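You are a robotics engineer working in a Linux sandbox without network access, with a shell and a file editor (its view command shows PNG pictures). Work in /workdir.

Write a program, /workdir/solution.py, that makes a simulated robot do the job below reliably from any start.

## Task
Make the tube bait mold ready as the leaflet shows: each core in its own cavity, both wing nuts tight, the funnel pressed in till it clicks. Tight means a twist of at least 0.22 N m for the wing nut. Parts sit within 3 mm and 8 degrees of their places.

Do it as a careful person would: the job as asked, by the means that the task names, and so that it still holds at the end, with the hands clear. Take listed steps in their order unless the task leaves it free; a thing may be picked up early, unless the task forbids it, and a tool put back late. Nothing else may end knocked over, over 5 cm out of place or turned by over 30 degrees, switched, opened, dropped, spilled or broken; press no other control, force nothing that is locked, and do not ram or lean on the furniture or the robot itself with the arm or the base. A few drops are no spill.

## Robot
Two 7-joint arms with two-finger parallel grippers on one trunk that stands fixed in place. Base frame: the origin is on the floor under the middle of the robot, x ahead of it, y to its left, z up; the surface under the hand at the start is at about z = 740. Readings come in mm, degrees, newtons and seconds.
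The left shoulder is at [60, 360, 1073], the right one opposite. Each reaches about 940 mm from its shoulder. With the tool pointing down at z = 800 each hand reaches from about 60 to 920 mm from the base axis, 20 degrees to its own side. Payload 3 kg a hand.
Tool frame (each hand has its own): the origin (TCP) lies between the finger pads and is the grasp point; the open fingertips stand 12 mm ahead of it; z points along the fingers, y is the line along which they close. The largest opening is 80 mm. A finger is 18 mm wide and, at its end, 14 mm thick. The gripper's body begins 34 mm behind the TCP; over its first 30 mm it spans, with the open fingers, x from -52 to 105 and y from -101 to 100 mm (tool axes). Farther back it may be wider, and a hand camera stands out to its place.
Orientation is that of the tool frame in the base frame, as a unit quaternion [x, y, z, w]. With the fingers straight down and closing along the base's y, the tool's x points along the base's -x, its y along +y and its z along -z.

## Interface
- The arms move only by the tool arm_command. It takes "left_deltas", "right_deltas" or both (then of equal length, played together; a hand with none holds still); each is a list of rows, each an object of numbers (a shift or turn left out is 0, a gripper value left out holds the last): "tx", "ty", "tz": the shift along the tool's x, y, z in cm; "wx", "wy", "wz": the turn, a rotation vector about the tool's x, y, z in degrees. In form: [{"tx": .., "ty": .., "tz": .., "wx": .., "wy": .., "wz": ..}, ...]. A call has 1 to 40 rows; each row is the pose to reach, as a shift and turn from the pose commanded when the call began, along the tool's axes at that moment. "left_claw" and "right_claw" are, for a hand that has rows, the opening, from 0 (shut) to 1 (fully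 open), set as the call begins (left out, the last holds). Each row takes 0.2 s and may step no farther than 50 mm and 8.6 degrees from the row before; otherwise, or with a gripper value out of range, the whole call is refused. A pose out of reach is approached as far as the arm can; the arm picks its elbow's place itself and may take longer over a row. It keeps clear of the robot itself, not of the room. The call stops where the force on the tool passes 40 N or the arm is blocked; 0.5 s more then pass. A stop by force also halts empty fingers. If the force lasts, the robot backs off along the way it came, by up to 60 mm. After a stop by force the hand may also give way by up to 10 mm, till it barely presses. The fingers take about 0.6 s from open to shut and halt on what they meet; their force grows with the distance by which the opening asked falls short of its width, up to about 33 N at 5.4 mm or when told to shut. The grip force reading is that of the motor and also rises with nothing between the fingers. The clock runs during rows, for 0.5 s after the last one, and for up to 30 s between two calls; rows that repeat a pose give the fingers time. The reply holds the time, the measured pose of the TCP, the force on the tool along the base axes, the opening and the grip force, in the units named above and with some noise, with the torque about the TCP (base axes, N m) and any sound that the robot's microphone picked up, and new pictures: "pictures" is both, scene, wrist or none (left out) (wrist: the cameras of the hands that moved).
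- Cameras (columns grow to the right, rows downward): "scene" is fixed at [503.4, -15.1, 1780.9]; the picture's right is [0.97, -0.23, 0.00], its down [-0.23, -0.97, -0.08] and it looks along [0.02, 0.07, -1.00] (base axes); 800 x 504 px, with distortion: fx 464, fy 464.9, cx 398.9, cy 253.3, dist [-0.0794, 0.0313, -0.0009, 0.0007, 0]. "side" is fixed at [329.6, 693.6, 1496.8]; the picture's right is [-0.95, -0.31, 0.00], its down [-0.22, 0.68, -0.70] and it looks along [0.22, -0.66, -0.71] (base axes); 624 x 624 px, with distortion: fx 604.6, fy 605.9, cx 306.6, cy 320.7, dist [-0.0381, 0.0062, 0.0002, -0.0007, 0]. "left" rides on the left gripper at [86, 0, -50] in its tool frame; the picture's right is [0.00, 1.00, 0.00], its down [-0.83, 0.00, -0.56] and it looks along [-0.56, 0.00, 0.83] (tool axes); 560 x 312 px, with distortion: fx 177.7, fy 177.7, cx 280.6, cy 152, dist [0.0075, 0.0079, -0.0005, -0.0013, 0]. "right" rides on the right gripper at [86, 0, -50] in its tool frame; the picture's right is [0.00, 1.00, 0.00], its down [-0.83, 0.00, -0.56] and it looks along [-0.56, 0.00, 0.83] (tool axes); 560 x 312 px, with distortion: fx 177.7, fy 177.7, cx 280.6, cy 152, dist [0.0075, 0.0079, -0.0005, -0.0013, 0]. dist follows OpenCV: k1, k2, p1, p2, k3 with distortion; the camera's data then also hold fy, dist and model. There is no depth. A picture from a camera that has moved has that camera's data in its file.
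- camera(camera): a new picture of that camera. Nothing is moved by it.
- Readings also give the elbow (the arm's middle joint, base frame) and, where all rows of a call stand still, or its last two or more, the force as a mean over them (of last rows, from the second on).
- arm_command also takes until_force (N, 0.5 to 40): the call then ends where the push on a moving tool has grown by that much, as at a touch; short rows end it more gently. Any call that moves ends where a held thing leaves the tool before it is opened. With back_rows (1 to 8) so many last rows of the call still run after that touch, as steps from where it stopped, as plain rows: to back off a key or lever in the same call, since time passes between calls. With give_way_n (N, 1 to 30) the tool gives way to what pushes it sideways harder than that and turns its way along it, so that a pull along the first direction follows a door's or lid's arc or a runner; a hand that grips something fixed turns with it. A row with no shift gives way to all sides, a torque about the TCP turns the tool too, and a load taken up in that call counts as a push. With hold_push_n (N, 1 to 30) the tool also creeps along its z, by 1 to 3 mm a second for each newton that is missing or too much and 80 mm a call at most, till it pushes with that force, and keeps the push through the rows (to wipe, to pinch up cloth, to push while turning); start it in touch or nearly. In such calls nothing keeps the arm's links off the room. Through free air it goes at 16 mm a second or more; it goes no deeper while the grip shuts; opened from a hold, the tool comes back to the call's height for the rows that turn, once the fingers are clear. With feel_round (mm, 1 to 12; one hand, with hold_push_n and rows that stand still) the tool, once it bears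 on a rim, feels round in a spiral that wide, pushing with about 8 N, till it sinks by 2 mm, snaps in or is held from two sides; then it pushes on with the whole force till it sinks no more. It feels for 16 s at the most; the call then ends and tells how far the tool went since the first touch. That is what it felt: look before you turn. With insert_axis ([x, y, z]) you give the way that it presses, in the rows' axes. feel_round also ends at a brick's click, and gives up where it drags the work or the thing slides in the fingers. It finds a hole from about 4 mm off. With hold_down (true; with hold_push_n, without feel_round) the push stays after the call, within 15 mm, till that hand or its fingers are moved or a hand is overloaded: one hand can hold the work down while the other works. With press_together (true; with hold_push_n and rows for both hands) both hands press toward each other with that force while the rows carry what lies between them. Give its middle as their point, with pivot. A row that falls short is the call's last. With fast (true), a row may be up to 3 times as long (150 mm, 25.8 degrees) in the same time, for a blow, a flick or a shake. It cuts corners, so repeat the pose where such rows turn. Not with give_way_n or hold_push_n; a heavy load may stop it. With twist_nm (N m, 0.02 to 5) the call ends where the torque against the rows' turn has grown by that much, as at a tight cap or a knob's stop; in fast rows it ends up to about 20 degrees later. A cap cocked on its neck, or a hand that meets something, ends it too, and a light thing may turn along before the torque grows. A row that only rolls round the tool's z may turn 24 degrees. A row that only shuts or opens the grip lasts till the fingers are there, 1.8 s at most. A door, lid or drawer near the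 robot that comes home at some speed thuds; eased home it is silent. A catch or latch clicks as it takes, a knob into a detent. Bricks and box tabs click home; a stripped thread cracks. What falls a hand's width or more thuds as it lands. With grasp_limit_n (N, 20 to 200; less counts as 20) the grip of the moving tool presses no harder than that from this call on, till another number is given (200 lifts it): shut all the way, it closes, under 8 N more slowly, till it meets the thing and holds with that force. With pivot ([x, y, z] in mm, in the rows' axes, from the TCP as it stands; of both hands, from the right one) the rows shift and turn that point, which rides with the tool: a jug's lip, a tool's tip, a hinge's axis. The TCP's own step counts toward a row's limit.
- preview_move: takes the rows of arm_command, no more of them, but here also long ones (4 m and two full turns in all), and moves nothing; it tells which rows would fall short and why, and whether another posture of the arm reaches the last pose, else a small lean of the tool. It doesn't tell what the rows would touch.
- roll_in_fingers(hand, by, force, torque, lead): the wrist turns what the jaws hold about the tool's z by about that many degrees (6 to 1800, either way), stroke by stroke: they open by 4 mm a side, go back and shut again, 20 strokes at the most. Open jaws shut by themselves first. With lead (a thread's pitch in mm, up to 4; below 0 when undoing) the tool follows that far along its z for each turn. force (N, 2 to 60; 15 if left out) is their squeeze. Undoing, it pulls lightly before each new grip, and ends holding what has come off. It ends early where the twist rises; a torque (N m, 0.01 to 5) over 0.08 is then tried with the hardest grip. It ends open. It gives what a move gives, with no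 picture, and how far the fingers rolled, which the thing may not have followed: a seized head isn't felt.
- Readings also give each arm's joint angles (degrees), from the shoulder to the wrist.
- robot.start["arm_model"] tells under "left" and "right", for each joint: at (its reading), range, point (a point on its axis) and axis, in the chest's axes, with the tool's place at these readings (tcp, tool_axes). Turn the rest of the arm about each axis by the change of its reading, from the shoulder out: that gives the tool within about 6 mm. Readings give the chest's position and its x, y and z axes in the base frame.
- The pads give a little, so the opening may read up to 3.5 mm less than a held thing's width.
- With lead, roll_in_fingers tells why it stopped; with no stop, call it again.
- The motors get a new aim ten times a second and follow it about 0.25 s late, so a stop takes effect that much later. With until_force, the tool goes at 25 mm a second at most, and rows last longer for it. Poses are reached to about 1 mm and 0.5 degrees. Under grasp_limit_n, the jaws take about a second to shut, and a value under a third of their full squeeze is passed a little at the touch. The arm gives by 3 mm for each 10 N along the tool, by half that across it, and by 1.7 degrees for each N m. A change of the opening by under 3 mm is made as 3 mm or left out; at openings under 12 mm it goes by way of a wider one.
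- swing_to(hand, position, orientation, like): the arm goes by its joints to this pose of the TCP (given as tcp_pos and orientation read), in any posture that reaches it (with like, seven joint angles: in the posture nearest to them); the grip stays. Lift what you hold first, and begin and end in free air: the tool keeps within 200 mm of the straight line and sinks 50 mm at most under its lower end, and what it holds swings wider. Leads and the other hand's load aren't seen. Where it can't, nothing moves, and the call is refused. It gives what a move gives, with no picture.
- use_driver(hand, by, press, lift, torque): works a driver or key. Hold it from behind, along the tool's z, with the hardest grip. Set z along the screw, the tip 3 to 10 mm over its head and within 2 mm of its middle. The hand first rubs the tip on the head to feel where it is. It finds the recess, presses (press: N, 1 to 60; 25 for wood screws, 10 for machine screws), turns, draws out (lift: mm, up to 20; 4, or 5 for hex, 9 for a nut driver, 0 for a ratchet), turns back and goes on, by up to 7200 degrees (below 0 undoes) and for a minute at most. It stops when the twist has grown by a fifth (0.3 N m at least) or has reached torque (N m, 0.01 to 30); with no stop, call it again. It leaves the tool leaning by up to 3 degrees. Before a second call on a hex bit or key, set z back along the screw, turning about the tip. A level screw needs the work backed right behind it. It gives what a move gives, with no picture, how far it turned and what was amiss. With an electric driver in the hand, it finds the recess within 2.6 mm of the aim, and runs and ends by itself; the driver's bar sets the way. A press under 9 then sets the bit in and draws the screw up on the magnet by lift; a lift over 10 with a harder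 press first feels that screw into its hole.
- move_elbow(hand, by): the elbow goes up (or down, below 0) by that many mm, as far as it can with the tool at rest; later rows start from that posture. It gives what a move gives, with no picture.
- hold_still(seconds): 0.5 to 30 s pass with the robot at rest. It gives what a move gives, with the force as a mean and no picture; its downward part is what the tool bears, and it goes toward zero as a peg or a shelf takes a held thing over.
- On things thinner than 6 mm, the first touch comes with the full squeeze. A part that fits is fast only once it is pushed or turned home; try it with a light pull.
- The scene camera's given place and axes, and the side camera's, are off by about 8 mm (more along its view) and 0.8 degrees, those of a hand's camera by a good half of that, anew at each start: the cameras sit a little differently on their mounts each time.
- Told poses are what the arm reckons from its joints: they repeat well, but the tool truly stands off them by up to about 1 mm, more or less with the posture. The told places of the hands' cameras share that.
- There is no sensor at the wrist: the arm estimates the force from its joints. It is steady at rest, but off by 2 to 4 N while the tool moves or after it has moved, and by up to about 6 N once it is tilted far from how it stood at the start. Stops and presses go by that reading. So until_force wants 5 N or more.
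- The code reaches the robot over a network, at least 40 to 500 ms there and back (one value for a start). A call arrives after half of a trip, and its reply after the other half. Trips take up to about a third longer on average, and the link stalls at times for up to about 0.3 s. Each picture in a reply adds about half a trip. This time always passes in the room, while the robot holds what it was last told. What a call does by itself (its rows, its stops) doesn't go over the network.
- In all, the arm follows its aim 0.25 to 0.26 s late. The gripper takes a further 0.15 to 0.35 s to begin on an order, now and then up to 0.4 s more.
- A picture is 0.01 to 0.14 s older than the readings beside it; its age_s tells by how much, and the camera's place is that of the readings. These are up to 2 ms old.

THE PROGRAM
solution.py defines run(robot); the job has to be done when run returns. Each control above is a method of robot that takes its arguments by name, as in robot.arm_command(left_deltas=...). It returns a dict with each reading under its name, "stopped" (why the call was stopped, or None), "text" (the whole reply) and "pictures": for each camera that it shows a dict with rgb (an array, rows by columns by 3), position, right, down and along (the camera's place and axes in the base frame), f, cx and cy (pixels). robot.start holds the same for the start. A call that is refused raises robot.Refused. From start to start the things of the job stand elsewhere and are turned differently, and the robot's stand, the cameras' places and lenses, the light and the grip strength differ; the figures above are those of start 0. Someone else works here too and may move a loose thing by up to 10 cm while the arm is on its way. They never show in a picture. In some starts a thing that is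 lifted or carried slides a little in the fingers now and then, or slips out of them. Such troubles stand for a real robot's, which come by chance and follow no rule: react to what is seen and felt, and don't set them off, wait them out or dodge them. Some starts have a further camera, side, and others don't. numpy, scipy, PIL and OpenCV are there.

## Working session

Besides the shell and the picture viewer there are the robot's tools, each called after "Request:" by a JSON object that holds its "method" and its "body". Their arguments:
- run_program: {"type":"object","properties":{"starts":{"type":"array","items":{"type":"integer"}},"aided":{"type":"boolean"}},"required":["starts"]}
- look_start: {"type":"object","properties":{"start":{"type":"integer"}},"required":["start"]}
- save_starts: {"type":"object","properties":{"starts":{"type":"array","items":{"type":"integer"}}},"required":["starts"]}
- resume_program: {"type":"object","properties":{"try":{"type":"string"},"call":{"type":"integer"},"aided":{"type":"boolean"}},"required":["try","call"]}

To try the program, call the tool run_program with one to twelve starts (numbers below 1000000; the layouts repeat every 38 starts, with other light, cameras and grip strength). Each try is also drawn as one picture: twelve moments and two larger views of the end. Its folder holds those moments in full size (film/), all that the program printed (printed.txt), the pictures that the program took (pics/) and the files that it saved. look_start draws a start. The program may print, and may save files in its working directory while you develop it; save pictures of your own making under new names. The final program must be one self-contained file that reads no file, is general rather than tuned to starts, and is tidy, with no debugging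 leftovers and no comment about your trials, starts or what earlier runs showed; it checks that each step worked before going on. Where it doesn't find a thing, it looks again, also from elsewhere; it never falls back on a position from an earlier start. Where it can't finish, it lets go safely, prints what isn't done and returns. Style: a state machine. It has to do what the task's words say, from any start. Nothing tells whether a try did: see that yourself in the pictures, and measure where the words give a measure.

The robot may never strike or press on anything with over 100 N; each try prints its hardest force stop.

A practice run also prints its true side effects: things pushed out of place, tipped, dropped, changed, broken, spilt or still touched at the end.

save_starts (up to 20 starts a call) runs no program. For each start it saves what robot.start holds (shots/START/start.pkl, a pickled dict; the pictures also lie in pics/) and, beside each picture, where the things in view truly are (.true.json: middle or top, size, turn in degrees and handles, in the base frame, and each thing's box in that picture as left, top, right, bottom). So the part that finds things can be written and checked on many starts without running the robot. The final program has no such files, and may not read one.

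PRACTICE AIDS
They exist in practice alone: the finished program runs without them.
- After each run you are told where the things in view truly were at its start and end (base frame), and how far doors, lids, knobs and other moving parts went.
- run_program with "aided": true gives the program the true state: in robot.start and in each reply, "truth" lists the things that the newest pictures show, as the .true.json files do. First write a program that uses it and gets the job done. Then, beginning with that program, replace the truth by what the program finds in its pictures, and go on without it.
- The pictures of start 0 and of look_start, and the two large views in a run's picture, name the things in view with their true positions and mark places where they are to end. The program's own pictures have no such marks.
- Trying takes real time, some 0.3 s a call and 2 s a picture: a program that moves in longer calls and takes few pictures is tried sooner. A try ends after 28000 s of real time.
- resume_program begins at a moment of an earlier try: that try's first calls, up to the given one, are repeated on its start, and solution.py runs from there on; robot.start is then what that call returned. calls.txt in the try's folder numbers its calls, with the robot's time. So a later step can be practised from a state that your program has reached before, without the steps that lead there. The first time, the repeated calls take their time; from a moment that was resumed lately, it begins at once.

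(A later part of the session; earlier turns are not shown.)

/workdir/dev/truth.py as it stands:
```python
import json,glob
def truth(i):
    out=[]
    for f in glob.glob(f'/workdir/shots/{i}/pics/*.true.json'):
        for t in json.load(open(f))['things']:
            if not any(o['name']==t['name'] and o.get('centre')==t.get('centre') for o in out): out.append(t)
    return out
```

```bash
cd /workdir; cat src/50_arm.py src/60_room.py
```

```text
# ---------------------------------------------------------------- the arms

DOWN = np.diag([-1.0, 1.0, -1.0])
WIDE = 80.0
FULL_STRETCH = 0.996


def tool_axes(yaw, pitch=0):
    """Fingers down, turned by yaw; pitch raises the camera's side."""
    return turn(np.multiply.outer(yaw, Z)) @ DOWN @ turn(np.multiply.outer(pitch, Y))


def lean_of(where):
    """The level rotation vector that tips the fingers from straight down to where they point."""
    pointing = where[..., :3, 2]
    return unit(np.cross(-Z, pointing)) * angle_between(-Z, pointing)[..., None]


def backed_off(where, height):
    """The tool as nearly straight above as it can be without shifting along the fingers' closing line."""
    return pose(np.multiply.outer(height, unit(Z - where[2, 1] * where[:3, 1]))) @ where


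def line_to(start, goal, step, turn_step=6.0):
    """Evenly spaced poses from just after start to goal."""
    shift, spin = goal[:3, 3] - start[:3, 3], turn_vector(goal[:3, :3] @ start[:3, :3].T)
    count = max(1, math.ceil(np.linalg.norm(shift) / step), math.ceil(np.linalg.norm(spin) / turn_step))
    shares = np.arange(1, count + 1)[:, None] / count
    return list(pose(start[:3, 3] + shares * shift, turn(shares * spin) @ start[:3, :3]))


class Chain:
    """An arm's joints, to tell beforehand what it reaches and where its links will be."""

    def __init__(self, model, chest):
        self.at, self.limits = np.array(model['at']), np.array(model['range'])
        self.points = carry(chest, np.array(model['point']))
        self.axes = unit(np.array(model['axis'])) @ chest[:3, :3].T
        self.tool = chest @ pose(model['tcp'], np.array(model['tool_axes']).T)
        self.shoulder = self.points[0]
        self.sense = np.sign(self.axes[0, 2])

    def bearing(self, position):
        return np.degrees(np.arctan2(position[..., 1] - self.shoulder[1], position[..., 0] - self.shoulder[0]))

    def middle_yaw(self, position):
        return self.bearing(position) - self.sense * self.limits[6].mean()

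    def yaw_of(self, where):
        """The tool's yaw, counted within the sweep of the last joint."""
        level = turn(-lean_of(where)) @ where[..., :3, :3] @ DOWN
        middle = self.middle_yaw(where[..., :3, 3])
        return middle + wrap(heading(level) - middle)

    def stretch(self, goals):
        """The share of their length to which upper arm and forearm have to stretch."""
        elbow, wrist = self.points[3:5]
        hand, shoulder = spot(inverse(self.tool), wrist), spot(inverse(goals), self.shoulder)
        across = np.linalg.norm(shoulder[..., :2], axis=-1) - np.linalg.norm(hand[:2])
        return np.hypot(across, shoulder[..., 2] - hand[2]) / (math.dist(self.shoulder, elbow) + math.dist(elbow, wrist))

    def forward(self, angles):
        moved, points, axes = pose(np.zeros((len(angles), 3))), [], []
        for point, axis, change in zip(self.points, self.axes, (angles - self.at).T):
            points.append(spot(moved, point))
            axes.append(moved[:, :3, :3] @ axis)
            spin = turn(change[:, None] * axis)
            moved = moved @ pose(point - spin @ point, spin)
        return moved @ self.tool, np.stack(points, 1), np.stack(axes, 1)

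    def upright(self, goals):
        """Joint angles with the elbow up that bring the tool near each goal."""
        bearing = self.bearing(goals[:, :3, 3])
        angles = np.tile([0.0, 30, 0, 95, 0, 55, 0], (len(goals), 1))
        angles[:, 0], angles[:, 6] = self.sense * bearing, self.sense * (bearing - self.yaw_of(goals))
        return angles

    def solve(self, goals):
        """For each goal: how strained the posture is (infinite out of reach), and the joints' places."""
        angles = self.upright(goals)
        for _ in range(14):
            tool, points, axes = self.forward(angles)
            spin = turn_vector(goals[:, :3, :3] @ np.swapaxes(tool[:, :3, :3], 1, 2))
            error = np.hstack([goals[:, :3, 3] - tool[:, :3, 3], 4 * spin])
            effect = np.dstack([np.radians(np.cross(axes, tool[:, None, :3, 3] - points)), 4 * axes])
            step = (effect @ np.linalg.solve(np.swapaxes(effect, 1, 2) @ effect + 0.05 * np.eye(6), error[..., None]))[..., 0]
            angles += step * 20 / np.maximum(np.abs(step).max(1, keepdims=True), 20)
        room = np.minimum(angles - self.limits[:, 0], self.limits[:, 1] - angles).min(1)
        room = np.minimum(room, 174 - np.abs(self.yaw_of(goals) - self.middle_yaw(goals[:, :3, 3])))
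        stretch = self.stretch(goals)
        strain = np.clip(1 - room / 30, 0, None) ** 2 + 3 * np.clip((stretch - 0.9) * 10, 0, None) ** 4
        strain += np.clip(np.abs(angles[:, 4]) / 60 - 0.5, 0, None) ** 2
        return np.where((np.abs(error).max(1) < 4) & (room > 6) & (stretch < FULL_STRETCH), strain, np.inf), points


class Arm:
    """One arm with its gripper and camera. Moves are given as poses in the base frame."""

    def __init__(self, robot, side):
        self.robot, self.side, self.reply = robot, side, robot.start
        chest = pose(robot.start['chest position'], np.array(robot.start['chest axes']).T)
        self.chain = Chain(robot.start['arm_model'][side], chest)
        self.camera = Camera(robot.start['pictures'][side], self.pose)
        self.outward = np.sign(self.chain.shoulder[1])
        self.park = pose(self.chain.shoulder * (1, 1, 0) + (340, 130 * self.outward, TABLE + 290), DOWN)
        self.mold, self.first_views = None, []
        self.clicked = False

    def read(self, name):
        return self.reply[f'{self.side}_{name}']

    @property
    def pose(self):
        return pose(self.read('tcp_pos'), Rotation.from_quat(self.read('orientation')).as_matrix())

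    @property
    def opening(self):
        return self.read('grip_width')

    @property
    def swivel(self):
        """How far the elbow has drifted to the side, as it does when the hand turns."""
        return abs(self.read('joint angles')[2])

    def raise_elbow(self):
        self.reply = self.robot.move_elbow(hand=self.side, by=300)

    def swing_to_park(self):
        quaternion = Rotation.from_matrix(self.park[:3, :3]).as_quat()
        self.reply = self.robot.swing_to(hand=self.side, position=self.park[:3, 3].tolist(), orientation=quaternion.tolist(),
                                         like=self.chain.upright(self.park[None])[0].tolist())

    def rows(self, poses):
        steps = inverse(self.pose) @ np.array(poses)
        values = np.hstack([steps[:, :3, 3] / 10, turn_vector(steps[:, :3, :3])])
        return [dict(zip(('tx', 'ty', 'tz', 'wx', 'wy', 'wz'), map(float, row))) for row in values]

    def command(self, poses, opening=None, **options):
        options[f'{self.side}_deltas'] = self.rows(poses)
        if opening is not None:
            options[f'{self.side}_claw'] = float(np.clip(opening / WIDE, 0, 1))
        self.reply = self.robot.arm_command(**options)
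        self.clicked |= any(line.startswith('heard') and ('snap' in line or 'click' in line)
                            for line in self.reply['text'].splitlines())
        return not self.reply['stopped']

    def follow(self, poses):
        """Goes through closely spaced poses; False if it was stopped or fell short."""
        for first in range(0, len(poses), 24):
            piece = poses[first:first + 24]
            for rest in piece, piece[-1:]:
                if not self.command(line_to(self.pose, rest[0], 45, 8) + rest[1:]):
                    return False
                miss = np.linalg.norm(self.pose[:3, 3] - piece[-1][:3, 3])
                if miss < 2.5:
                    break
            if miss > 6:
                return False
        return True

    def slide(self, goal, step):
        return self.follow(line_to(self.pose, goal, step))

    def lower(self, poses, force):
        """Goes through poses till it touches something."""
        for first in range(0, len(poses), 36):
            if not self.command(line_to(self.pose, poses[first], 45, 8) + list(poses[first + 1:first + 36]), until_force=force):
                break

    def feel_in(self, width, force):
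        self.command([self.pose] * 2, hold_push_n=force, feel_round=width, insert_axis=(-self.pose[2, :3]).tolist())

    def roll(self, yaw, step, advance=0.0, **options):
        """Turns the upright tool about its own axis to a yaw, advancing along it; False if it was stopped."""
        angle = float(self.chain.yaw_of(self.pose) - yaw)
        count = max(1, math.ceil(abs(angle) / step))
        options[f'{self.side}_deltas'] = [{'wz': angle * k / count, 'tz': advance / 10 * k / count} for k in range(1, count + 1)]
        self.reply = self.robot.arm_command(**options)
        return not self.reply['stopped']

    def twist(self):
        """The mean torque about the vertical that the tool bears at rest."""
        readings = []
        for _ in range(3):
            self.command([self.pose])
            readings.append(self.read('wrist_torque')[2])
        return np.mean(readings)

    def grip(self, opening):
        self.command([self.pose] * 2, opening)

    def look(self):
        self.command([self.pose] * 2, pictures='wrist')
        return View(self.reply['pictures'][self.side], self.camera, self.pose, self.opening)

    def between(self, start, goal, step):
        """Poses from just after start to goal that turn the way the wrist can."""
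        ends = np.array([start, goal])
        places, leans, yaws = ends[:, :3, 3], lean_of(ends), self.chain.yaw_of(ends)
        spin = np.hypot(yaws[1] - yaws[0], np.linalg.norm(leans[1] - leans[0]))
        count = max(1, math.ceil(np.linalg.norm(places[1] - places[0]) / step), math.ceil(spin / 6))
        places, leans, yaws = (np.linspace(*values, count + 1)[1:] for values in (places, leans, yaws))
        return list(pose(places, turn(leans) @ tool_axes(yaws)))


# ---------------------------------------------------------------- room to move

def spaced(low, high, step):
    return np.linspace(low, high, max(2, math.ceil((high - low) / step) + 1))


def box_faces(lows, highs, step):
    points = grid(*[spaced(low, high, step) for low, high in zip(lows, highs)])
    return points[(np.isclose(points, lows) | np.isclose(points, highs)).any(1)]


def finger_points(narrowest, widest):
    """Points of the space that the fingers sweep between two openings."""
    layers = [grid(spaced(-half, half, 4.5), spaced(narrowest / 2, widest / 2 + thick, 4.5), (z,))
              for z, half, thick in ((12, 9, 14), (5, 9, 15), (-3, 9, 16), (-14, 10, 20), (-26, 11, 25))]
    return np.vstack([layer * (1, side, 1) for layer in layers for side in (1, -1)])


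BODY_POINTS = np.vstack([
    grid(spaced(-20, 20, 14), spaced(-101, 101, 14), (-34,)),
    grid((-51, -36, 36, 51), spaced(-101, 101, 14), (-41.5,)),
    grid((-51, 51), spaced(-101, 101, 14), (-56, -72, -100)),
    grid(spaced(63, 87, 12), (-18, -6, 6, 18), (-41.5,)),
    grid((105,), (-18, -6, 6, 18), (-59, -80)),
])
LEAFLET_STAND = np.array([(x, y, z) for x in (-210, 210) for y, z in ((0, -5), (134, 265), (193, -5))])
LEAFLET_PLANES = ConvexHull(LEAFLET_STAND).equations


class Room:
    """The space that the things on the table leave to a hand, above a least height."""

    def __init__(self, things, least=TABLE):
        self.leaflets = [thing for thing in things if thing.kind is LEAFLET]
        self.tops = heights([solid for thing in things if thing.kind is not LEAFLET for solid in thing.solids]).clip(least)
        self.near, self.wide = cv2.dilate(self.tops, disc(2.5)), cv2.dilate(self.tops, disc(10))

    @staticmethod
    def sunk(chart, poses, points):
        placed = carry(poses, points)
        return (look_up(chart, placed) - placed[..., 2]).max(-1)

    def depth(self, poses, narrowest, widest):
        """How far each pose would have to rise for the hand to be clear; below 0 it is clear."""
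        return np.maximum(self.sunk(self.near, poses, finger_points(narrowest, widest)) + 0.6,
                          self.sunk(self.wide, poses, BODY_POINTS) + 2.5)

    def leaflet_gap(self, points):
        gaps = [(carry(inverse(thing.pose), points) @ LEAFLET_PLANES[:, :3].T + LEAFLET_PLANES[:, 3]).max(-1)
                for thing in self.leaflets]
        return np.min(gaps + [np.full(points.shape[:-1], 1000.0)], 0)

    def hand_gap(self, poses, opening, load=np.zeros((0, 3))):
        """The room that a hand and its load have to spare before the leaflet."""
        tips = np.vstack([finger_points(opening, opening)[::3], load])
        return np.minimum(self.leaflet_gap(carry(poses, tips)).min(1), self.leaflet_gap(carry(poses, BODY_POINTS[::2])).min(1) - 7)

    def strain(self, arm, poses, opening, load=np.zeros((0, 3))):
        """The strain of each pose for an arm; infinite out of reach or too near the leaflet."""
        if not len(poses):
            return np.zeros(0)
        strain, joints = arm.chain.solve(poses)
        forearm = joints[:, [4]] + np.array([0, 0.25, 0.5])[:, None] * (joints[:, [3]] - joints[:, [4]])
        links = np.hstack([carry(poses, grid((0,), (0,), (-125, -170, -215, -250))), forearm])
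        gap = np.minimum(self.hand_gap(poses, opening, load), self.leaflet_gap(links).min(1) - 69)
        return np.where(gap > 0, strain + np.clip(1 - gap / 23, 0, None), np.inf)

    def route(self, arm, start, goal, opening, held=None):
        """Poses that lead up, across over everything and down to the goal; None if there is no way."""
        load = np.zeros((0, 3)) if held is None else carry(held.pose, held.kind.skin)
        body = np.vstack([BODY_POINTS, finger_points(arm.opening, arm.opening), finger_points(opening, opening), load])
        step = 30 if held is None else 22
        for pull in (0, 50, 110, 190):
            stops = [start] + [pose(-min(pull, max(end[0, 3] - 380, 0)) * X) @ end for end in (start, goal)] + [goal]
            across = np.array([start] + [where for a, b in zip(stops, stops[1:]) if not np.allclose(a, b)
                                         for where in arm.between(a, b, step)])
            lift = self.sunk(np.maximum(self.wide, TABLE + 40), across, body) + (9 if held else 16)
            across[:, 2, 3] = np.maximum(across[:, 2, 3], (across[:, 2, 3] + lift).max())
            climb, descent = line_to(start, across[0], 14), line_to(across[-1], goal, 12)
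            if np.isfinite(self.strain(arm, across[min(2, len(across) - 1):], opening, load[::4])).all():
                return climb + list(across) + [across[-1]] + descent
        return None

    def viewpoints(self, arm, target, distance, best_pitch):
        """Tool poses from which the camera has a target in plain view, and how awkward each one is."""
        yaw, pitch, below, farther = grid(range(-180, 180, 20), (-35, -17, 0, 18), (0, 0.25), (1, 1.3, 1.7)).T
        axes, mount = tool_axes(yaw, pitch), arm.camera.mount
        rays = unit(mount[:3, 2] + below[:, None] * mount[:3, 1]) * (distance * farther)[:, None]
        poses = pose(target - (axes @ (mount[:3, 3] + rays)[..., None])[..., 0], axes)
        sight = target + unit(spot(poses, mount[:3, 3]) - target)[:, None] * np.arange(30, distance, 4)[:, None]
        hidden = (look_up(self.tops, sight) > sight[..., 2]).any(1) | (self.leaflet_gap(sight) < 3).any(1)
        strain = np.full(len(poses), np.inf)
        clear = self.depth(poses, WIDE, WIDE) < -10
        strain[clear] = self.strain(arm, poses[clear], WIDE)
        return poses, strain + 3 * hidden + below + 3 * (farther - 1) + np.abs(pitch - best_pitch) / 30
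```

```bash
cd /workdir; cat src/40_finding.py; cat dev/t19.py; cat dev/gym.py; cat dev/gym.sh; cat dev/build.sh
```

```text
# ---------------------------------------------------------------- finding things

CELL = 2.0
CHART_CORNER = np.array([100.0, -850.0])
CHART_SIZE = (560, 850)
FAINT, CLEAR, SURE = 0.3, 0.42, 0.75


@dataclass(eq=False)
class Thing:
    kind: Kind
    pose: np.ndarray
    quality: float = 0.0
    score: float = 0.0

    @property
    def centre(self):
        return self.kind.centre(self.pose)

    @property
    def solids(self):
        return [carry(self.pose, corners) for corners, _ in self.kind.shape.solids]


def chart_places():
    return grid(*map(np.arange, CHART_SIZE)).reshape(*CHART_SIZE, 2) * CELL + CHART_CORNER


def cell_of(xy):
    return np.clip(np.round((np.asarray(xy)[..., :2] - CHART_CORNER) / CELL).astype(int), 0, np.array(CHART_SIZE) - 1)


def look_up(chart, xy):
    cells = cell_of(xy)
    return chart[cells[..., 0], cells[..., 1]]


def heights(solids):
    """A chart of the highest top over each place of the table."""
    chart = np.full(CHART_SIZE, TABLE, np.float32)
    for corners in sorted(solids, key=lambda corners: corners[:, 2].max()):
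        outline = np.round((corners[:, 1::-1] - CHART_CORNER[::-1]) / CELL * 8).astype(np.int32)
        cv2.fillConvexPoly(chart, cv2.convexHull(outline), float(corners[:, 2].max()), shift=3)
    return chart


def disc(radius):
    return cv2.getStructuringElement(cv2.MORPH_ELLIPSE, (2 * round(radius / CELL) + 1,) * 2)


class Mosaic:
    """Views laid onto a chart of the table at given heights."""

    def __init__(self, views, level):
        strips = np.array_split(np.dstack([chart_places(), np.broadcast_to(level, CHART_SIZE)]), 8)
        self.views, self.pixels, self.sharpness = views, [], []
        for view in views:
            self.pixels.append(np.vstack([np.clip(view.project(strip), -9, 9999).round().astype(np.int16) for strip in strips]))
            distance = np.vstack([np.linalg.norm(strip - view.frame[:3, 3], axis=2) for strip in strips])
            self.sharpness.append(np.float16((300 / distance) ** 3))

    def chart(self, paint, known=(), whole=False):
        """How much of a paint the views agree on at each place, leaving out known things."""
        total, weights = np.zeros(CHART_SIZE, np.float32), np.full(CHART_SIZE, 0.02, np.float32)
        for view, pixels, sharpness in zip(self.views, self.pixels, self.sharpness):
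            if whole:
                free = view.without([solid for thing in known for solid in thing.solids]).free
            else:
                free = view.free * view.besides(known).fresh
            free, painted = (cv2.remap(image, pixels, None, cv2.INTER_NEAREST) for image in (free, view.paint(paint)))
            total += free * sharpness * painted
            weights += free * sharpness
        return total / weights


def peaks(chart, count, apart):
    """The highest places of a chart that lie apart from each other, with their values."""
    chart = chart.copy()
    for _ in range(count):
        row, column = np.unravel_index(np.argmax(chart), chart.shape)
        yield np.array([row, column]) * CELL + CHART_CORNER, chart[row, column]
        cv2.circle(chart, (int(column), int(row)), round(apart / CELL), -9, -1)


def table_area(mosaic):
    """The chart's cells that belong to the green table top."""
    green = cv2.morphologyEx((mosaic.chart('table') > 0.6).astype(np.uint8), cv2.MORPH_OPEN, disc(12))
    patches = cv2.findContours(green, cv2.RETR_EXTERNAL, cv2.CHAIN_APPROX_SIMPLE)[0]
    area = np.zeros(CHART_SIZE, np.uint8)
    if patches:
        cv2.fillConvexPoly(area, cv2.convexHull(max(patches, key=cv2.contourArea)), 1)
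    return area


def slabs(inside, around, area, size, yaws, count, open_back=False):
    """Places and yaws where a rectangle of one chart lies in a frame of the other."""
    half = np.array(size) / 2
    reach = np.arange(-round(np.hypot(*half) / CELL) - 10, round(np.hypot(*half) / CELL) + 11) * CELL
    offsets = grid(reach, reach).reshape(len(reach), len(reach), 2)
    responses = []
    for yaw in yaws:
        local = offsets @ turn(yaw * Z)[:2, :2]
        margin = (np.abs(local) - half).max(2)
        frame = (margin > 2) & (margin < 14) & ~(open_back & (local[..., 1] > half[1]))
        body, frame = (mask.astype(np.float32) / mask.sum() for mask in (margin < 0, frame))
        responses.append(cv2.filter2D(inside, -1, body) * (cv2.filter2D(around, -1, frame) + 0.1))
    best = np.argmax(responses, 0)
    return [(place, yaws[look_up(best, place)]) for place, _ in peaks(np.max(responses, 0) * area, count, 80)]


def judge(kind, where, views):
    lines = [trace(kind.shape, where, view) for view in views]
    total = sum(support(line, view)[0] for line, view in zip(lines, views))
    length = sum(line.lengths.sum() for line in lines)
    return Thing(kind, where, total / (length + 20), total - 0.3 * length)


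def locate(kind, place, level, views, reach, yaws=None, rests=None):
    """The resting pose within reach of a place that the views bear out best."""
    steps = np.linspace(-reach, reach, 2 * min(round(reach / 1.3), 9) + 1)
    shifts = grid(steps, steps, (0,))
    guesses = []
    for rest in rests or kind.rests:
        for yaw in np.arange(0, max(rest.period, 1), 15) if yaws is None else yaws:
            where = kind.resting(rest, *place[:2], level, yaw)
            lines = [trace(kind.shape, where, view) for view in views]
            scores = sum(support(line, view, shifts) - 0.3 * line.lengths.sum() for line, view in zip(lines, views))
            guesses.append((scores.max(), pose(shifts[scores.argmax()]) @ where, yaw, rest))
    found = []
    for _, where, yaw, rest in sorted(guesses, key=lambda guess: -guess[0])[:5]:
        play = 4, 4, 0.4, 0.1, rest.roll + 0.1, 10 if rest.period else 0.1
        where = refine(kind.shape, where, views, play, pose(kind.centre(where), turn(yaw * Z)), (3, 2, 2))
        found.append(judge(kind, where, views))
    return max(found, key=lambda thing: thing.score)


def settled(kind, where, views):
    """The match near a pose, which may be off in every way."""
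    return judge(kind, refine(kind.shape, where, views, (3, 3, 4, 10, 10, 10), pose(kind.centre(where))), views)


def blob_middle(kind, place, level, views):
    """The point over a place at which the views agree on a patch of a kind's paint."""
    reach, rise = (40, 70) if kind is LID else (14, 26)
    levels = np.arange(TABLE + 4, level + rise, 2)
    points = grid(*[np.arange(-reach, reach + 1, 2) + middle for middle in place[:2]], levels)
    total = np.zeros(len(points))
    for view in views:
        blur = 6 * view.focus[0] / math.dist(view.frame[:3, 3], points.mean(0))
        patches = cv2.GaussianBlur(view.paint(kind.blob[0]) * view.free, (0, 0), blur)
        total += np.log(0.1 + sample(patches, view.project(points.reshape(-1, len(levels), 3))).ravel())
    return points[total.argmax()]


def locate_leaning(kind, place, level, views):
    """The pose near a place, in any attitude, that the views bear out best."""
    rng = np.random.default_rng(0)

    def improved(where, spread):
        pivot = spot(where, kind.blob[1])
        shifts, turns = rng.normal(0, spread, (2, 250, 3)) * np.array([2.5, 6])[:, None, None]
        scores = 0
        for view in views:
            line = trace(kind.shape, where, view)
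            moves = shifts + np.cross(np.radians(turns), line.points[:, None] - pivot)
            scores = scores + support(line, view, moves) - 0.3 * line.lengths.sum()
        best = scores.argmax()
        return scores[best], pose(pivot + shifts[best], turn(turns[best])) @ pose(-pivot) @ where

    guesses = pose(blob_middle(kind, place, level, views), kind.attitudes) @ pose(-kind.blob[1])
    for spread, count in (1, 60), (0.6, 20), (0.3, 8):
        ranked = sorted((improved(where, spread) for where in guesses), key=lambda guess: -guess[0])
        guesses = [where for _, where in ranked[:count]]
    return max((settled(kind, where, views) for where in guesses), key=lambda thing: thing.score)


def levels_near(floor, place):
    return {look_up(floor, place[:2] + step) for step in grid((-12, 0, 12), (-12, 0, 12))}


def locate_resting(thing, level, views):
    yaws = heading(thing.pose) + grid((0, 180), (-4, -2, 0, 2, 4)).sum(1) if thing.kind.radius > 60 else None
    return locate(thing.kind, thing.centre, level, views, 11, yaws)


def locate_again(thing, floor, views):
    """A thing that is known roughly, from close views. It may lean on something, most readily on a step."""
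    kind, level = thing.kind, look_up(floor, thing.centre)
    resting = locate_resting(thing, level, views)
    found = [settled(kind, where, views) for where in (resting.pose, thing.pose)]
    if max(match.quality for match in found + [resting]) < SURE:
        found.append(locate_leaning(kind, spot(thing.pose, kind.blob[1]), level, views))
    leaning = max(found, key=lambda match: match.score)
    leaning.pose[2, 3] += max(TABLE - np.vstack(leaning.solids)[:, 2].min(), 0)
    margin = 0.05 if len(levels_near(floor, thing.centre)) > 1 else 0.15
    return leaning if leaning.quality > resting.quality + margin else resting


def best_views(views, point, count):
    """The nearest views that show a point."""
    showing = [view for view in views if sample(view.free, view.project(np.reshape(point, (1, 1, 3))))[0, 0] > 0.99]
    return sorted(showing, key=lambda view: np.linalg.norm(view.frame[:3, 3] - point))[:count]


def find_leaflet(mosaic, area):
    """The leaflet, by the strip of paper at its foot with bare table before it."""
    places = slabs(mosaic.chart('paper'), mosaic.chart('table'), cv2.dilate(area, disc(40)), (420, 24),
                   np.arange(-134, -45, 4), 2, True)
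    return max((locate(LEAFLET, place - 12 * turn(yaw * Z)[:2, 1], TABLE, mosaic.views, 18, yaw + np.arange(-4, 5, 2))
                for place, yaw in places), key=lambda thing: thing.quality)


def find_slab(kind, mosaic, area, known):
    """The best match for a flat, oblong kind of thing."""
    size, found = np.ptp(kind.shape.solids[0][0], axis=0)[:2], []
    if kind is MOLD:
        size = np.ptp(kind.shape.solids[1][0], axis=0)[:2]
    inside = mosaic.chart(kind.paint, known, whole=True)
    for place, yaw in slabs(inside, mosaic.chart('table'), area, size, np.arange(0, 180, 10), 3):
        yaws = [yaw + flip + step for flip in np.arange(0, kind.rests[0].period, 180) for step in range(-9, 10, 3)]
        near = best_views(mosaic.views, np.append(place, TABLE), 4) or mosaic.views
        found.append(locate(kind, place, TABLE, near, 14, yaws))
    return max(found, key=lambda thing: thing.quality)


def find_lid(mosaic, area, known):
    """The upper half, lying flat or else leaning, in which case it is found by its knob."""
    lid = find_slab(LID, mosaic, area, known)
    if lid.quality < SURE:
        knobs = cv2.GaussianBlur(Mosaic(mosaic.views, TABLE + 50).chart('knob', known) * area, (0, 0), 8 / CELL)
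        for place, _ in peaks(knobs, 4, 50):
            near = best_views(mosaic.views, np.append(place, TABLE + 50), 4)
            if near and lid.quality < SURE:
                lid = max(lid, locate_leaning(LID, place, TABLE + PLATE, near), key=lambda thing: thing.quality)
    return lid


def find_parts(kind, count, mosaic, area, floor, known):
    """Matches for a small kind of thing, one at each of the so many strongest patches of its paint."""
    chart = cv2.GaussianBlur(mosaic.chart(kind.paint, known) * area, (0, 0), (3 if kind is PIN else 5) / CELL)
    for place, value in peaks(chart, count, 18 if kind is PIN else 22):
        level = look_up(floor, place)
        near = best_views(mosaic.views, np.append(place, level + 8), 3)
        if value > 0.08 and near:
            near = [view.besides(known) for view in near] if kind is PIN else near
            found, levels = [locate(kind, place, level, near, 8)], levels_near(floor, place)
            if kind is PIN and len(levels) > 1:
                found.append(locate_leaning(kind, place, max(levels), near))
            yield max(found, key=lambda thing: thing.score)


def shows_through(thing, behind, where, views):
    """How plainly those edges of a shape show that a thing before it ought to hide."""
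    total = length = 0
    for view in views:
        line = trace(behind, where, view)
        if len(line.points):
            hidden = sample(cv2.erode(view.cover(thing.solids), np.ones((3, 3), np.uint8)), line.pixels[None])[0] > 0
            line = Trace(*(field[hidden] for field in vars(line).values()))
            total, length = total + support(line, view)[0], length + line.lengths.sum()
    return total / (length + 3)


def locate_held(kind, where, view):
    """A held thing, which may have slid down a little or turned between the pads."""
    drops = np.outer(np.arange(-8, 3, 2), Z)
    drop = drops[np.argmax(support(trace(kind.shape, where, view), view, drops) * (1 - 0.02 * np.abs(drops[:, 2])))]
    closing = view.tool[:3, 1]
    across = unit(np.cross(closing, Z))
    basis = pose(view.tool[:3, 3] + drop, np.column_stack([across, closing, np.cross(across, closing)]))
    return judge(kind, refine(kind.shape, pose(drop) @ where, [view], (0.6, 0.4, 0.7, 0.7, 3, 1.5), basis), [view])
import sys; A=sys.argv[1:]; __name__='x'
exec(open('/workdir/dev/t11.py').read())
# t19.py KIND REST layouts: plans from a rest at random free places
kind={'nut':NUT,'funnel':FUNNEL,'pin':PIN,'core':CORES[3]}[A[0]]; rest=kind.rests[int(A[1])]
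for i in map(int,A[2:]):
    s=pickle.load(open(f'shots/{i}/start.pkl','rb')); robot=types.SimpleNamespace(start=s)
    arms=[Arm(robot,h) for h in('left','right')]
    L=layout(i)
    if not L: continue
    T,M,area=L; T=[t for t in T if t.kind not in CORES+[PIN,LID]]; M.kind=CLOSED_MOLD if kind in(NUT,FUNNEL) else MOLD; rng=np.random.default_rng(i); out=[]; t00=time.time()
    for case in range(3):
        room=Room(T)
        while True:
            p=M.pose[:2,3]+rng.uniform((-190,-300),(170,300))
            if look_up(cv2.dilate(room.tops,disc(26)),p)<=TABLE and room.leaflet_gap(np.append(p,745)[None])>25: break
        w=kind.resting(rest,*p,TABLE,rng.uniform(0,360)); txt=''
        for n in range(6):
            P=Planner(kind,arms,room,area,seat_of(kind,0,M.pose),rng); p=P.plan(w,None,.7,0,n==0)
            if not p: txt+='NONE'; break
            txt+='%s%.1f%s'%(p.arm.side[0],p.cost,'L' if p.grasp.loose else '')
            if n==0: txt+='[w%.0f %.0f>%.0f]'%(p.grasp.width,np.linalg.norm(lean_of(p.pick)),np.linalg.norm(lean_of(p.goal@p.grasp.tool)))
            w=p.goal
            if p.seats: break
        out.append(txt)
    print(i,' '.join(out),'%.0fs'%(time.time()-t00),flush=True)
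# dev only: takes things up as if to seat them, lets them fall on the way, and recovers them
_travel = Job.travel; _choose = Job.choose
def _gym_choose(self):
    if 'cycle' not in _S:
        _S['cycle'] = 0; _S['_rng'] = np.random.default_rng(int(self.robot.start['left_tcp_pos'][0] * 10) + SEED)
        _S['order'] = ORDER[int(_S['_rng'].integers(len(ORDER)))]
    if _S['cycle'] >= len(_S['order']) or time.time() - _t0 > 3300: return State.LEAVE
    self.tasks.sort(key=lambda t: t.name != _S['order'][_S['cycle']])
    return _choose(self)
Job.choose = _gym_choose
def _dropping(self, goal, opening=WIDE):
    arm = self.arm
    if self.held is not None and self.plan.seats and _S['state'] == 'carry':
        rng = _S['_rng']
        route = self.room(self.thing).route(arm, arm.pose, goal, arm.opening, Thing(self.thing.kind, self.held))
        require(route, 'no way')
        local = [spot(inverse(self.mold.pose) @ p, (0, 0, 8)) for p in route]
        free = [k for k, p in enumerate(local) if k > 1 and (abs(p[0]) > 140 or abs(p[1]) > 95)] or [2]
        k = int(rng.choice(free))
        arm.follow(route[:max(1, k - 1)])
        if self.holding():
            arm.command(route[max(1, k - 1):k + 2] + route[min(k + 1, len(route) - 1):][:1], arm.opening + 8)
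            arm.grip(0)
        log('   DROPPED', self.task.name, 'after', self.task.moves, 'moves', self.task.setbacks, 'setbacks', 'at', local[k])
        _S['cycle'] += 1; self.task.moves = 1; self.task.setbacks = 0
        raise Setback('gym drop')
    return _travel(self, goal, opening)
Job.travel = _dropping
cd /workdir; { cat src/[0-9]*.py dev/spy.py; echo "SEED = ${2:-0}; ORDER = $1"; cat dev/gym.py; } > solution.py; python3 -m py_compile solution.py && wc solution.py; rm -rf __pycache__
cd /workdir
if [ "$1" = final ]; then cat src/[0-9]*.py > solution.py
elif [ -n "$1" ]; then { cat src/[0-9]*.py dev/spy.py; echo "SEED = ${2:-0}; CHANCE = $1"; cat dev/inject.py; } > solution.py
else cat src/[0-9]*.py dev/spy.py > solution.py; fi; python3 -m py_compile solution.py && wc solution.py; rm -rf __pycache__
```

```bash
cd /workdir; cat dev/ed.py; cat dev/t11.py | head -60; cat dev/h.sh; cat dev/spy.py; ls runs/024
```

```text
import glob
def path(n): return glob.glob('/workdir/src/%s_*'%n)[0]
def sub(n, old, new, count=1):
    p=path(n); s=open(p).read(); assert s.count(old)>=1, (p, old[:70]); open(p,'w').write(s.replace(old,new,count))
def between(n, a, b, new):
    p=path(n); s=open(p).read(); i=s.index(a); j=s.index(b,i); open(p,'w').write(s[:i]+new+s[j:])
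exec(open('/workdir/dev/lib.py').read())
from truth import truth
import types
def seat_of(kind,k,M):
    if kind in CORES: return M@pose((*POCKETS[CORES.index(kind)],PLATE-8))
    if kind is PIN: return M@pose((*DOWELS[k],PLATE-11))
    if kind is LID: return M@pose((0,0,PLATE))
    if kind is NUT: return M@pose((*STUDS[k],51))
    if kind is FUNNEL: return M@pose((*SPRUE,LID_TOP-9))
def layout(i):
    T=true_things(truth(i)); M=[t for t in T if t.kind is MOLD]
    if not M: return None
    M=M[0]
    if not any(t.kind is LEAFLET for t in T):
        x=max(M.pose[0,3]+175,max(t.centre[0] for t in T if abs(t.centre[1]-M.pose[1,3]-30)<230)+60)
        T.append(Thing(LEAFLET,flat_pose(x,M.pose[1,3]+30,TABLE,-90)))
    area=np.zeros(CHART_SIZE,np.uint8); a=cell_of(M.pose[:2,3]+(-240,-520)); b=cell_of(M.pose[:2,3]+(450,480)); area[a[0]:b[0],a[1]:b[1]]=1
    return T,M,area
if __name__=='__main__':
  for i in map(int,sys.argv[1:]):
    s=pickle.load(open(f'shots/{i}/start.pkl','rb')); robot=types.SimpleNamespace(start=s)
    arms=[Arm(robot,h) for h in('left','right')]
    L=layout(i)
    if not L: continue
    T,M,area=L; out=[]
    rng=np.random.default_rng(0); t00=time.time()
    jobs=[(k,0) for k in CORES]+[(PIN,0),(PIN,1),(LID,0),(NUT,0),(NUT,1),(FUNNEL,0)]; done=set()
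    for kind,k in jobs:
        t=[t for t in T if t.kind is kind and t not in done][0]; txt=kind.name[:3]+':'
        for n in range(5):
            t0=time.time(); seat=seat_of(kind,k,M.pose); P=Planner(kind,arms,Room([o for o in T if o is not t]),area,seat,rng); p=P.plan(t.pose)
            if not p: txt+='NONE(%d,%d)'%tuple(t.centre[:2]); t.pose=seat; break
            txt+='%s%.1f%s%s'%(p.arm.side[0],p.cost,'L' if p.grasp.loose else '','(%.0fs)'%(time.time()-t0) if time.time()-t0>4 else '')
            t.pose=p.goal
            if p.seats: break
        done.add(t); out.append(txt)
    print(i,' '.join(out),'%.0fs'%(time.time()-t00),flush=True)
# h.sh RUN from to PATTERN : high-level log
awk -v a=$2 -v b=$3 'NR>=a && NR<=b {print NR": "$0}' /workdir/runs/$1/out.txt | grep -v "^[0-9]*:       c\|:     pic\|: SURVEY\|: FIND\|: RECOVER\|: CHOOSE\|: INSPECT\|slab\|   mold\|   lid " | grep -E "${4:-.}" | sed -e 's/  */ /g; s/ \[call.*//; s/dowel //g' | cut -c1-${5:-165}


# ================================================================ DEV ONLY
import pickle, time, sys, traceback
np.set_printoptions(suppress=True, precision=1, linewidth=220)
_out = open('out.txt', 'w'); _pics = open('pics.pkl', 'wb'); _t0 = time.time(); _S = {'truth': [], 'n': 0, 'calls': 0, 'state': '', 'clock': 0}
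_print = print
def log(*a): _out.write(' '.join(map(str, a)) + '\n'); _out.flush()
def print(*a): log('!!', *a); _print(*a)
_KNOWN = ('clock', 'left_', 'right_', 'chest', 'left joints', 'right joints', 'pictures')
class _Spy:
    def __init__(s, r): s.r = r; s.start = r.start; s.Refused = r.Refused
    def __getattr__(s, n):
        f = getattr(s.r, n)
        def call(**k):
            r = f(**k); _S['calls'] += 1; _S['clock'] = r.get('clock', _S['clock']); h = 'left' if 'left_deltas' in k or k.get('hand') == 'left' else 'right'
            if r.get('pictures') and 'truth' in r: _S['truth'] = r['truth']
            extra = [l.split('; the commanded')[0][:150] for l in r['text'].split('\n') if not l.startswith(_KNOWN) and l.strip()]
            opts = {a: (round(b, 2) if isinstance(b, float) else b) for a, b in k.items() if 'deltas' not in a and a != 'insert_axis'}
            if h + '_tcp_pos' in r: log('      c%d' % _S['calls'], h[0], len(k.get(h + '_deltas', [])), opts or '', r[h + '_tcp_pos'], 'F', r[h + '_wrist_force'], 'Mz', r[h + '_wrist_torque'][2], 'w', r[h + '_grip_width'], 'q', np.round(r[h + '_joint angles']).astype(int), extra or '')
            return r
        return call
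def _vs(t):
    N = {'upper half': 'upper mold half', 'funnel': 'sprue funnel', 'rack': 'pin rack', 'leaflet': 'mold leaflet'}.get(t.kind.name, 'mold core' if 'core' in t.kind.name else t.kind.name)
    k = t.kind
    for c in CORES + [PIN, FUNNEL]:
        if c.name == k.name: k = c
    m = spot(t.pose, (k.shape.corners.min(0) + k.shape.corners.max(0)) / 2)
    if N == 'mold leaflet': m = spot(t.pose, (0, 96.5, 132))
    T = [u for u in _S['truth'] if u['name'] == N]
    s = '%s q%.2f %s yaw %.0f tilt %.0f' % (t.kind.name, t.quality, m, heading(t.pose), angle_between(t.pose[:3, 2], Z))
    if T:
        u = min(T, key=lambda u: math.dist(u['centre'], m)); s += ' | off %s yaw %.0f tilt %.0f' % (m - u['centre'], u['yaw'], u['tilt'])
    return s
def _wrap(owner, name, after):
    f = owner[name] if isinstance(owner, dict) else getattr(owner, name)
    def g(*a, **k):
        r = f(*a, **k); after(r, *a); return r
    if isinstance(owner, dict): owner[name] = g
    else: setattr(owner, name, g)
def _keep(v, arm):
    v.n = _S['n']; _S['n'] += 1
    p = dict(v.picture); p['rgb'] = None
    pickle.dump(dict(n=v.n, state=_S['state'], task=_S['job'].task.name, side=arm.side, pic=p, tool=v.tool, opening=v.opening, truth=_S['truth'], told=arm.camera.told_mount, err=arm.camera.mount_error.copy(), tint=arm.camera.table_tint, call=_S['calls']), _pics); _pics.flush()
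    log('    pic', v.n)
def _fit(tag, t, views):
    pickle.dump(dict(fit=tag, kind=t.kind.name, pose=t.pose, q=t.quality, views=[v.n for v in views], task=_S['job'].task.name, state=_S['state']), _pics); _pics.flush()
    log('  ', tag, _vs(t), [v.n for v in views])
_wrap(Arm, 'look', _keep)
_G = globals()
_wrap(_G, 'locate_again', lambda r, t, l, v: _fit('again', r, v))
_wrap(_G, 'locate_held', lambda r, k, w, v: (_fit('held', r, [v]), log('      moved', (inverse(v.tool) @ r.pose)[:3, 3] - (inverse(v.tool) @ w)[:3, 3], turn_vector(v.tool[:3, :3].T @ r.pose[:3, :3] @ w[:3, :3].T @ v.tool[:3, :3]))))
_wrap(_G, 'find_leaflet', lambda r, m, a: _fit('leaflet', r, m.views))
_wrap(_G, 'find_lid', lambda r, m, *a: _fit('lid', r, best_views(m.views, r.centre, 4)))
_wrap(_G, 'find_slab', lambda r, k, m, *a: _fit('slab', r, best_views(m.views, r.centre, 4)))
_wrap(_G, 'judge', lambda r, k, w, v: _S.__setitem__('judged', (r, v)) or (sys._getframe(2).f_code.co_name in ('pick', 'calibrate') and _fit('judge', r, v)))
_wrap(Task, 'sighted', lambda r, t, m, v: _fit('sighted ' + ('yes' if r else 'NO') + ' d%s' % (_S['judged'][0].pose[:3, 3] - (m @ t.seat)[:3, 3]), *_S['judged']))
_wrap(Job, 'sight_mold', lambda r, j, v, *a: log('   mold', r[:3, 3], 'moved', r[:3, 3] - j.arm.mold[:3, 3], '%.2f' % (heading(r) - heading(j.arm.mold))))
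_wrap(Job, 'replan', lambda r, j, *a: log('   plan NONE') if not j.plan else log('   plan', j.plan.arm.side, 'cost %.1f' % j.plan.cost, 'seats' if j.plan.seats else 'to %s' % j.thing.kind.centre(j.plan.goal), 'loose' * j.plan.grasp.loose, 'w', j.plan.grasp.width, 'pick', j.plan.pick[:3, 3], 'lean', lean_of(j.plan.pick)[:2], lean_of(j.plan.goal @ j.plan.grasp.tool)[:2]))
_wrap(Job, 'find', lambda r, j: [_fit('found', t, best_views(j.views, t.centre, 3)) for t in j.loose])
_wrap(Job, 'calibrate', lambda r, j: [log('   cal', a.side, a.mold[:3, 3], '%.2f' % heading(a.mold), a.camera.mount_error) for a in j.arms])
def _state(name):
    f = getattr(Job, name)
    def g(self):
        _S['state'] = name; _S['job'] = self
        log('%s %s  [call %d clock %.0f real %.0f]' % (name.upper(), self.task.name, _S['calls'], _S['clock'], time.time() - _t0))
        return f(self)
    setattr(Job, name, g)
for _s in State:
    if _s is not State.END: _state(_s.name.lower())
def run(robot):
    _S['truth'] = robot.start.get('truth', [])
    try: Job(_Spy(robot)).run()
    except Exception: log(traceback.format_exc()); raise
    log('END [call %d clock %.0f real %.0f pics %d]' % (_S['calls'], _S['clock'], time.time() - _t0, _S['n']))ls: cannot access 'runs/024': No such file or directory
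```

```bash
cd /workdir; ls runs | tail -20; sh dev/h.sh 024_start5 1 2000 "plan|again|!!|DROP" 170 | head -60
```

```text
022_start23
022_start24
022_start25
022_start26
023_start27
023_start28
023_start29
023_start30
023_start31
023_start32
023_start33
023_start34
024_start1
024_start12
024_start15
024_start20
024_start35
024_start36
024_start37
024_start5
124: plan right cost 4.7 to [480. 40. 750.] w 39 pick [475.6 66.2 756.9] lean [ 7.5 -29.1] [ -0. -60.]
133: again wing nut q1.00 [479.2 66.7 747.5] yaw -76 tilt 90 | off [ 0.2 0.7 -0.5] yaw -76 tilt 90 [27, 28]
134: plan right cost 4.7 to [480. 50. 750.] w 39 pick [475.5 65.8 756.4] lean [ 7.1 -29.1] [ -0. -60.]
153: plan left cost 0.0 seats w 15 pick [480. 50. 754.] lean [ 0. -0.] [ 0.1 -0.4]
156: !! first wing nut: there is no way for the arm
233: plan left cost 0.1 seats w 15 pick [479.8 50.6 753.7] lean [0. 0.] [ 0.1 -0.4]
243: again wing nut q1.06 [479.8 50.9 750.7] yaw 90 tilt 0 | off [ 0.8 0.9 -0.3] yaw 90 tilt 0 [46, 47]
244: plan left cost 0.1 seats w 15 pick [479.8 50.9 753.7] lean [0. 0.] [ 0.1 -0.4]
257: DROPPED first wing nut after 2 moves 1 setbacks at [ 29. -140.8 71.6]
258: !! first wing nut: gym drop
338: plan left cost 0.3 seats w 15 pick [479.7 50.6 753.6] lean [0. 0.] [ 0.1 -0.4]
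347: again wing nut q1.04 [478.9 50.9 750.6] yaw 90 tilt 0 | off [-0.1 0.9 -0.4] yaw 90 tilt 0 [65, 66]
348: plan left cost 0.5 seats w 15 pick [478.9 50.9 753.6] lean [0. 0.] [ 0.1 -0.4]
361: DROPPED first wing nut after 2 moves 1 setbacks at [ 3.3 -105. 71.6]
362: !! first wing nut: gym drop
441: plan right cost 0.3 seats w 15 pick [513.4 75.4 753.8] lean [-0. 0.] [ 0.1 -0.4]
452: again wing nut q0.92 [513.2 74.6 750.8] yaw 112 tilt 0 | off [ 0.2 0.6 -0.2] yaw 113 tilt 0 [84, 85]
453: plan right cost 0.3 seats w 15 pick [513.2 74.6 753.8] lean [ 0. -0.] [ 0.1 -0.4]
467: DROPPED first wing nut after 2 moves 1 setbacks at [ 6.4 -106. 57.9]
468: !! first wing nut: gym drop
545: plan right cost 0.2 seats w 15 pick [515. 75.6 754. ] lean [-0. 0.] [ 0.1 -0.4]
557: again wing nut q0.91 [514.1 74.9 750.8] yaw 112 tilt 0 | off [ 0.1 0.9 -0.2] yaw 113 tilt 0 [103, 104]
558: plan right cost 0.6 seats w 15 pick [514.1 74.9 753.8] lean [ 0. -0.] [ 0.1 -0.4]
572: DROPPED first wing nut after 2 moves 1 setbacks at [ 1.6 -99.7 71.4]
573: !! first wing nut: gym drop
649: plan left cost 0.3 seats w 15 pick [514.8 75.3 753.8] lean [-0. 0.] [ 0.1 -0.4]
658: again wing nut q0.99 [514.4 75.3 750.6] yaw 113 tilt 0 | off [ 0.4 0.3 -0.4] yaw 113 tilt 0 [122, 123]
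659: plan left cost 0.3 seats w 15 pick [514.4 75.3 753.6] lean [-0. 0.] [ 0.1 -0.4]
672: DROPPED first wing nut after 2 moves 1 setbacks at [ -1.7 -97.7 70.8]
673: !! first wing nut: gym drop
751: plan left cost 0.1 seats w 15 pick [514.8 75.3 753.8] lean [-0. 0.] [ 0.1 -0.4]
760: again wing nut q1.02 [514.6 75.5 750.7] yaw 113 tilt 0 | off [ 0.6 1.5 -0.3] yaw 113 tilt 0 [141, 142]
761: plan left cost 0.5 seats w 15 pick [514.6 75.5 753.7] lean [-0. 0.] [ 0.1 -0.4]
774: DROPPED first wing nut after 2 moves 1 setbacks at [ 4. -106.6 58.1]
775: !! first wing nut: gym drop
855: plan left cost 0.0 seats w 10 pick [460.3 139.1 766.8] lean [-0. -0.] [ 0.1 -0.4]
864: again pin q1.12 [460.6 140.2 753. ] yaw -0 tilt 0 | off [-0.4 1.2 -0. ] yaw 11 tilt 0 [160, 161]
865: plan left cost 0.0 seats w 10 pick [460.6 140.2 766.6] lean [0. 0.] [ 0.1 -0.4]
878: DROPPED first pin after 1 moves 0 setbacks at [ -61.8 -126.2 83.8]
879: !! first pin: gym drop
978: plan left cost 6.9 to [480. 180. 749.9] w 10 pick [499.5 167.5 752.8] lean [-0. 0.] [ 0. -0.]
990: again pin q0.78 [498.3 176.8 744.9] yaw 161 tilt 90 | off [-0.7 0.8 -0.1] yaw -17 tilt 90 [184, 185]
991: plan left cost 7.4 to [480. 190. 749.9] w 10 pick [497. 172.9 752.9] lean [-0. 0.] [ 0. -0.]
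1009: plan right cost 5.2 to [480. 190. 752.9] w 10 pick [471.8 185.3 758.7] lean [ 17.5 -30.3] [ -0. -55.]
1021: again pin q0.92 [481.2 187.9 744.9] yaw 121 tilt 90 | off [ 0.2 0.9 -0.1] yaw 120 tilt 90 [187, 188]
1022: plan right cost 7.0 to [480. 190. 749.9] w 10 pick [474.2 183.7 752.9] lean [-0. 0.] [ 0. -0.]
1042: plan right cost 5.0 to [480. 180. 752.9] w 10 pick [471.8 185.3 758.7] lean [ 17.5 -30.3] [ -0. -55.]
1051: again pin q0.89 [479.8 189.8 744.9] yaw 120 tilt 90 | off [-0.2 0.8 -0.1] yaw -60 tilt 90 [190, 191]
1052: plan right cost 7.0 to [480. 190. 749.9] w 10 pick [469.3 183.7 752.9] lean [-0. 0.] [ 0. -0.]
1069: plan right cost 5.1 to [470. 180. 752.9] w 10 pick [471.8 185.3 758.7] lean [ 17.5 -30.3] [ -0. -55.]
1078: again pin q0.86 [479.7 191.1 744.8] yaw 122 tilt 90 | off [-0.3 1.1 -0.2] yaw 119 tilt 90 [193, 194]
1079: plan right cost 7.0 to [480. 180. 749.9] w 10 pick [483.3 193.3 752.8] lean [-0. 0.] [ 0. -0.]
1095: plan right cost 4.9 to [470. 170. 752.9] w 10 pick [471.8 175.3 758.7] lean [ 17.5 -30.3] [ -0. -55.]
1104: again pin q0.77 [480.6 179.2 744.9] yaw 120 tilt 90 | off [ 0.6 0.2 -0.1] yaw 120 tilt 90 [196, 197]
1105: plan right cost 7.0 to [480. 180. 749.9] w 10 pick [484.2 181.3 752.9] lean [ 0. -0.] [ 0. -0.]
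1121: plan right cost 5.2 to [480. 190. 752.9] w 10 pick [471.8 175.3 758.7] lean [ 17.5 -30.3] [ -0. -55.]
1130: again pin q0.90 [480.2 180.2 745. ] yaw 121 tilt 90 | off [ 0.2 0.2 -0. ] yaw 120 tilt 90 [199, 200]
1131: plan right cost 7.0 to [480. 190. 749.9] w 10 pick [483.7 182.4 753. ] lean [-0. 0.] [ 0. -0.]
1147: plan right cost 5.1 to [480. 190. 752.9] w 10 pick [471.8 185.3 758.7] lean [ 17.5 -30.3] [ -0. -55.]
1156: again pin q0.73 [479.9 190.1 745. ] yaw 125 tilt 90 | off [-0.1 1.1 -0. ] yaw 120 tilt 90 [202, 203]
```

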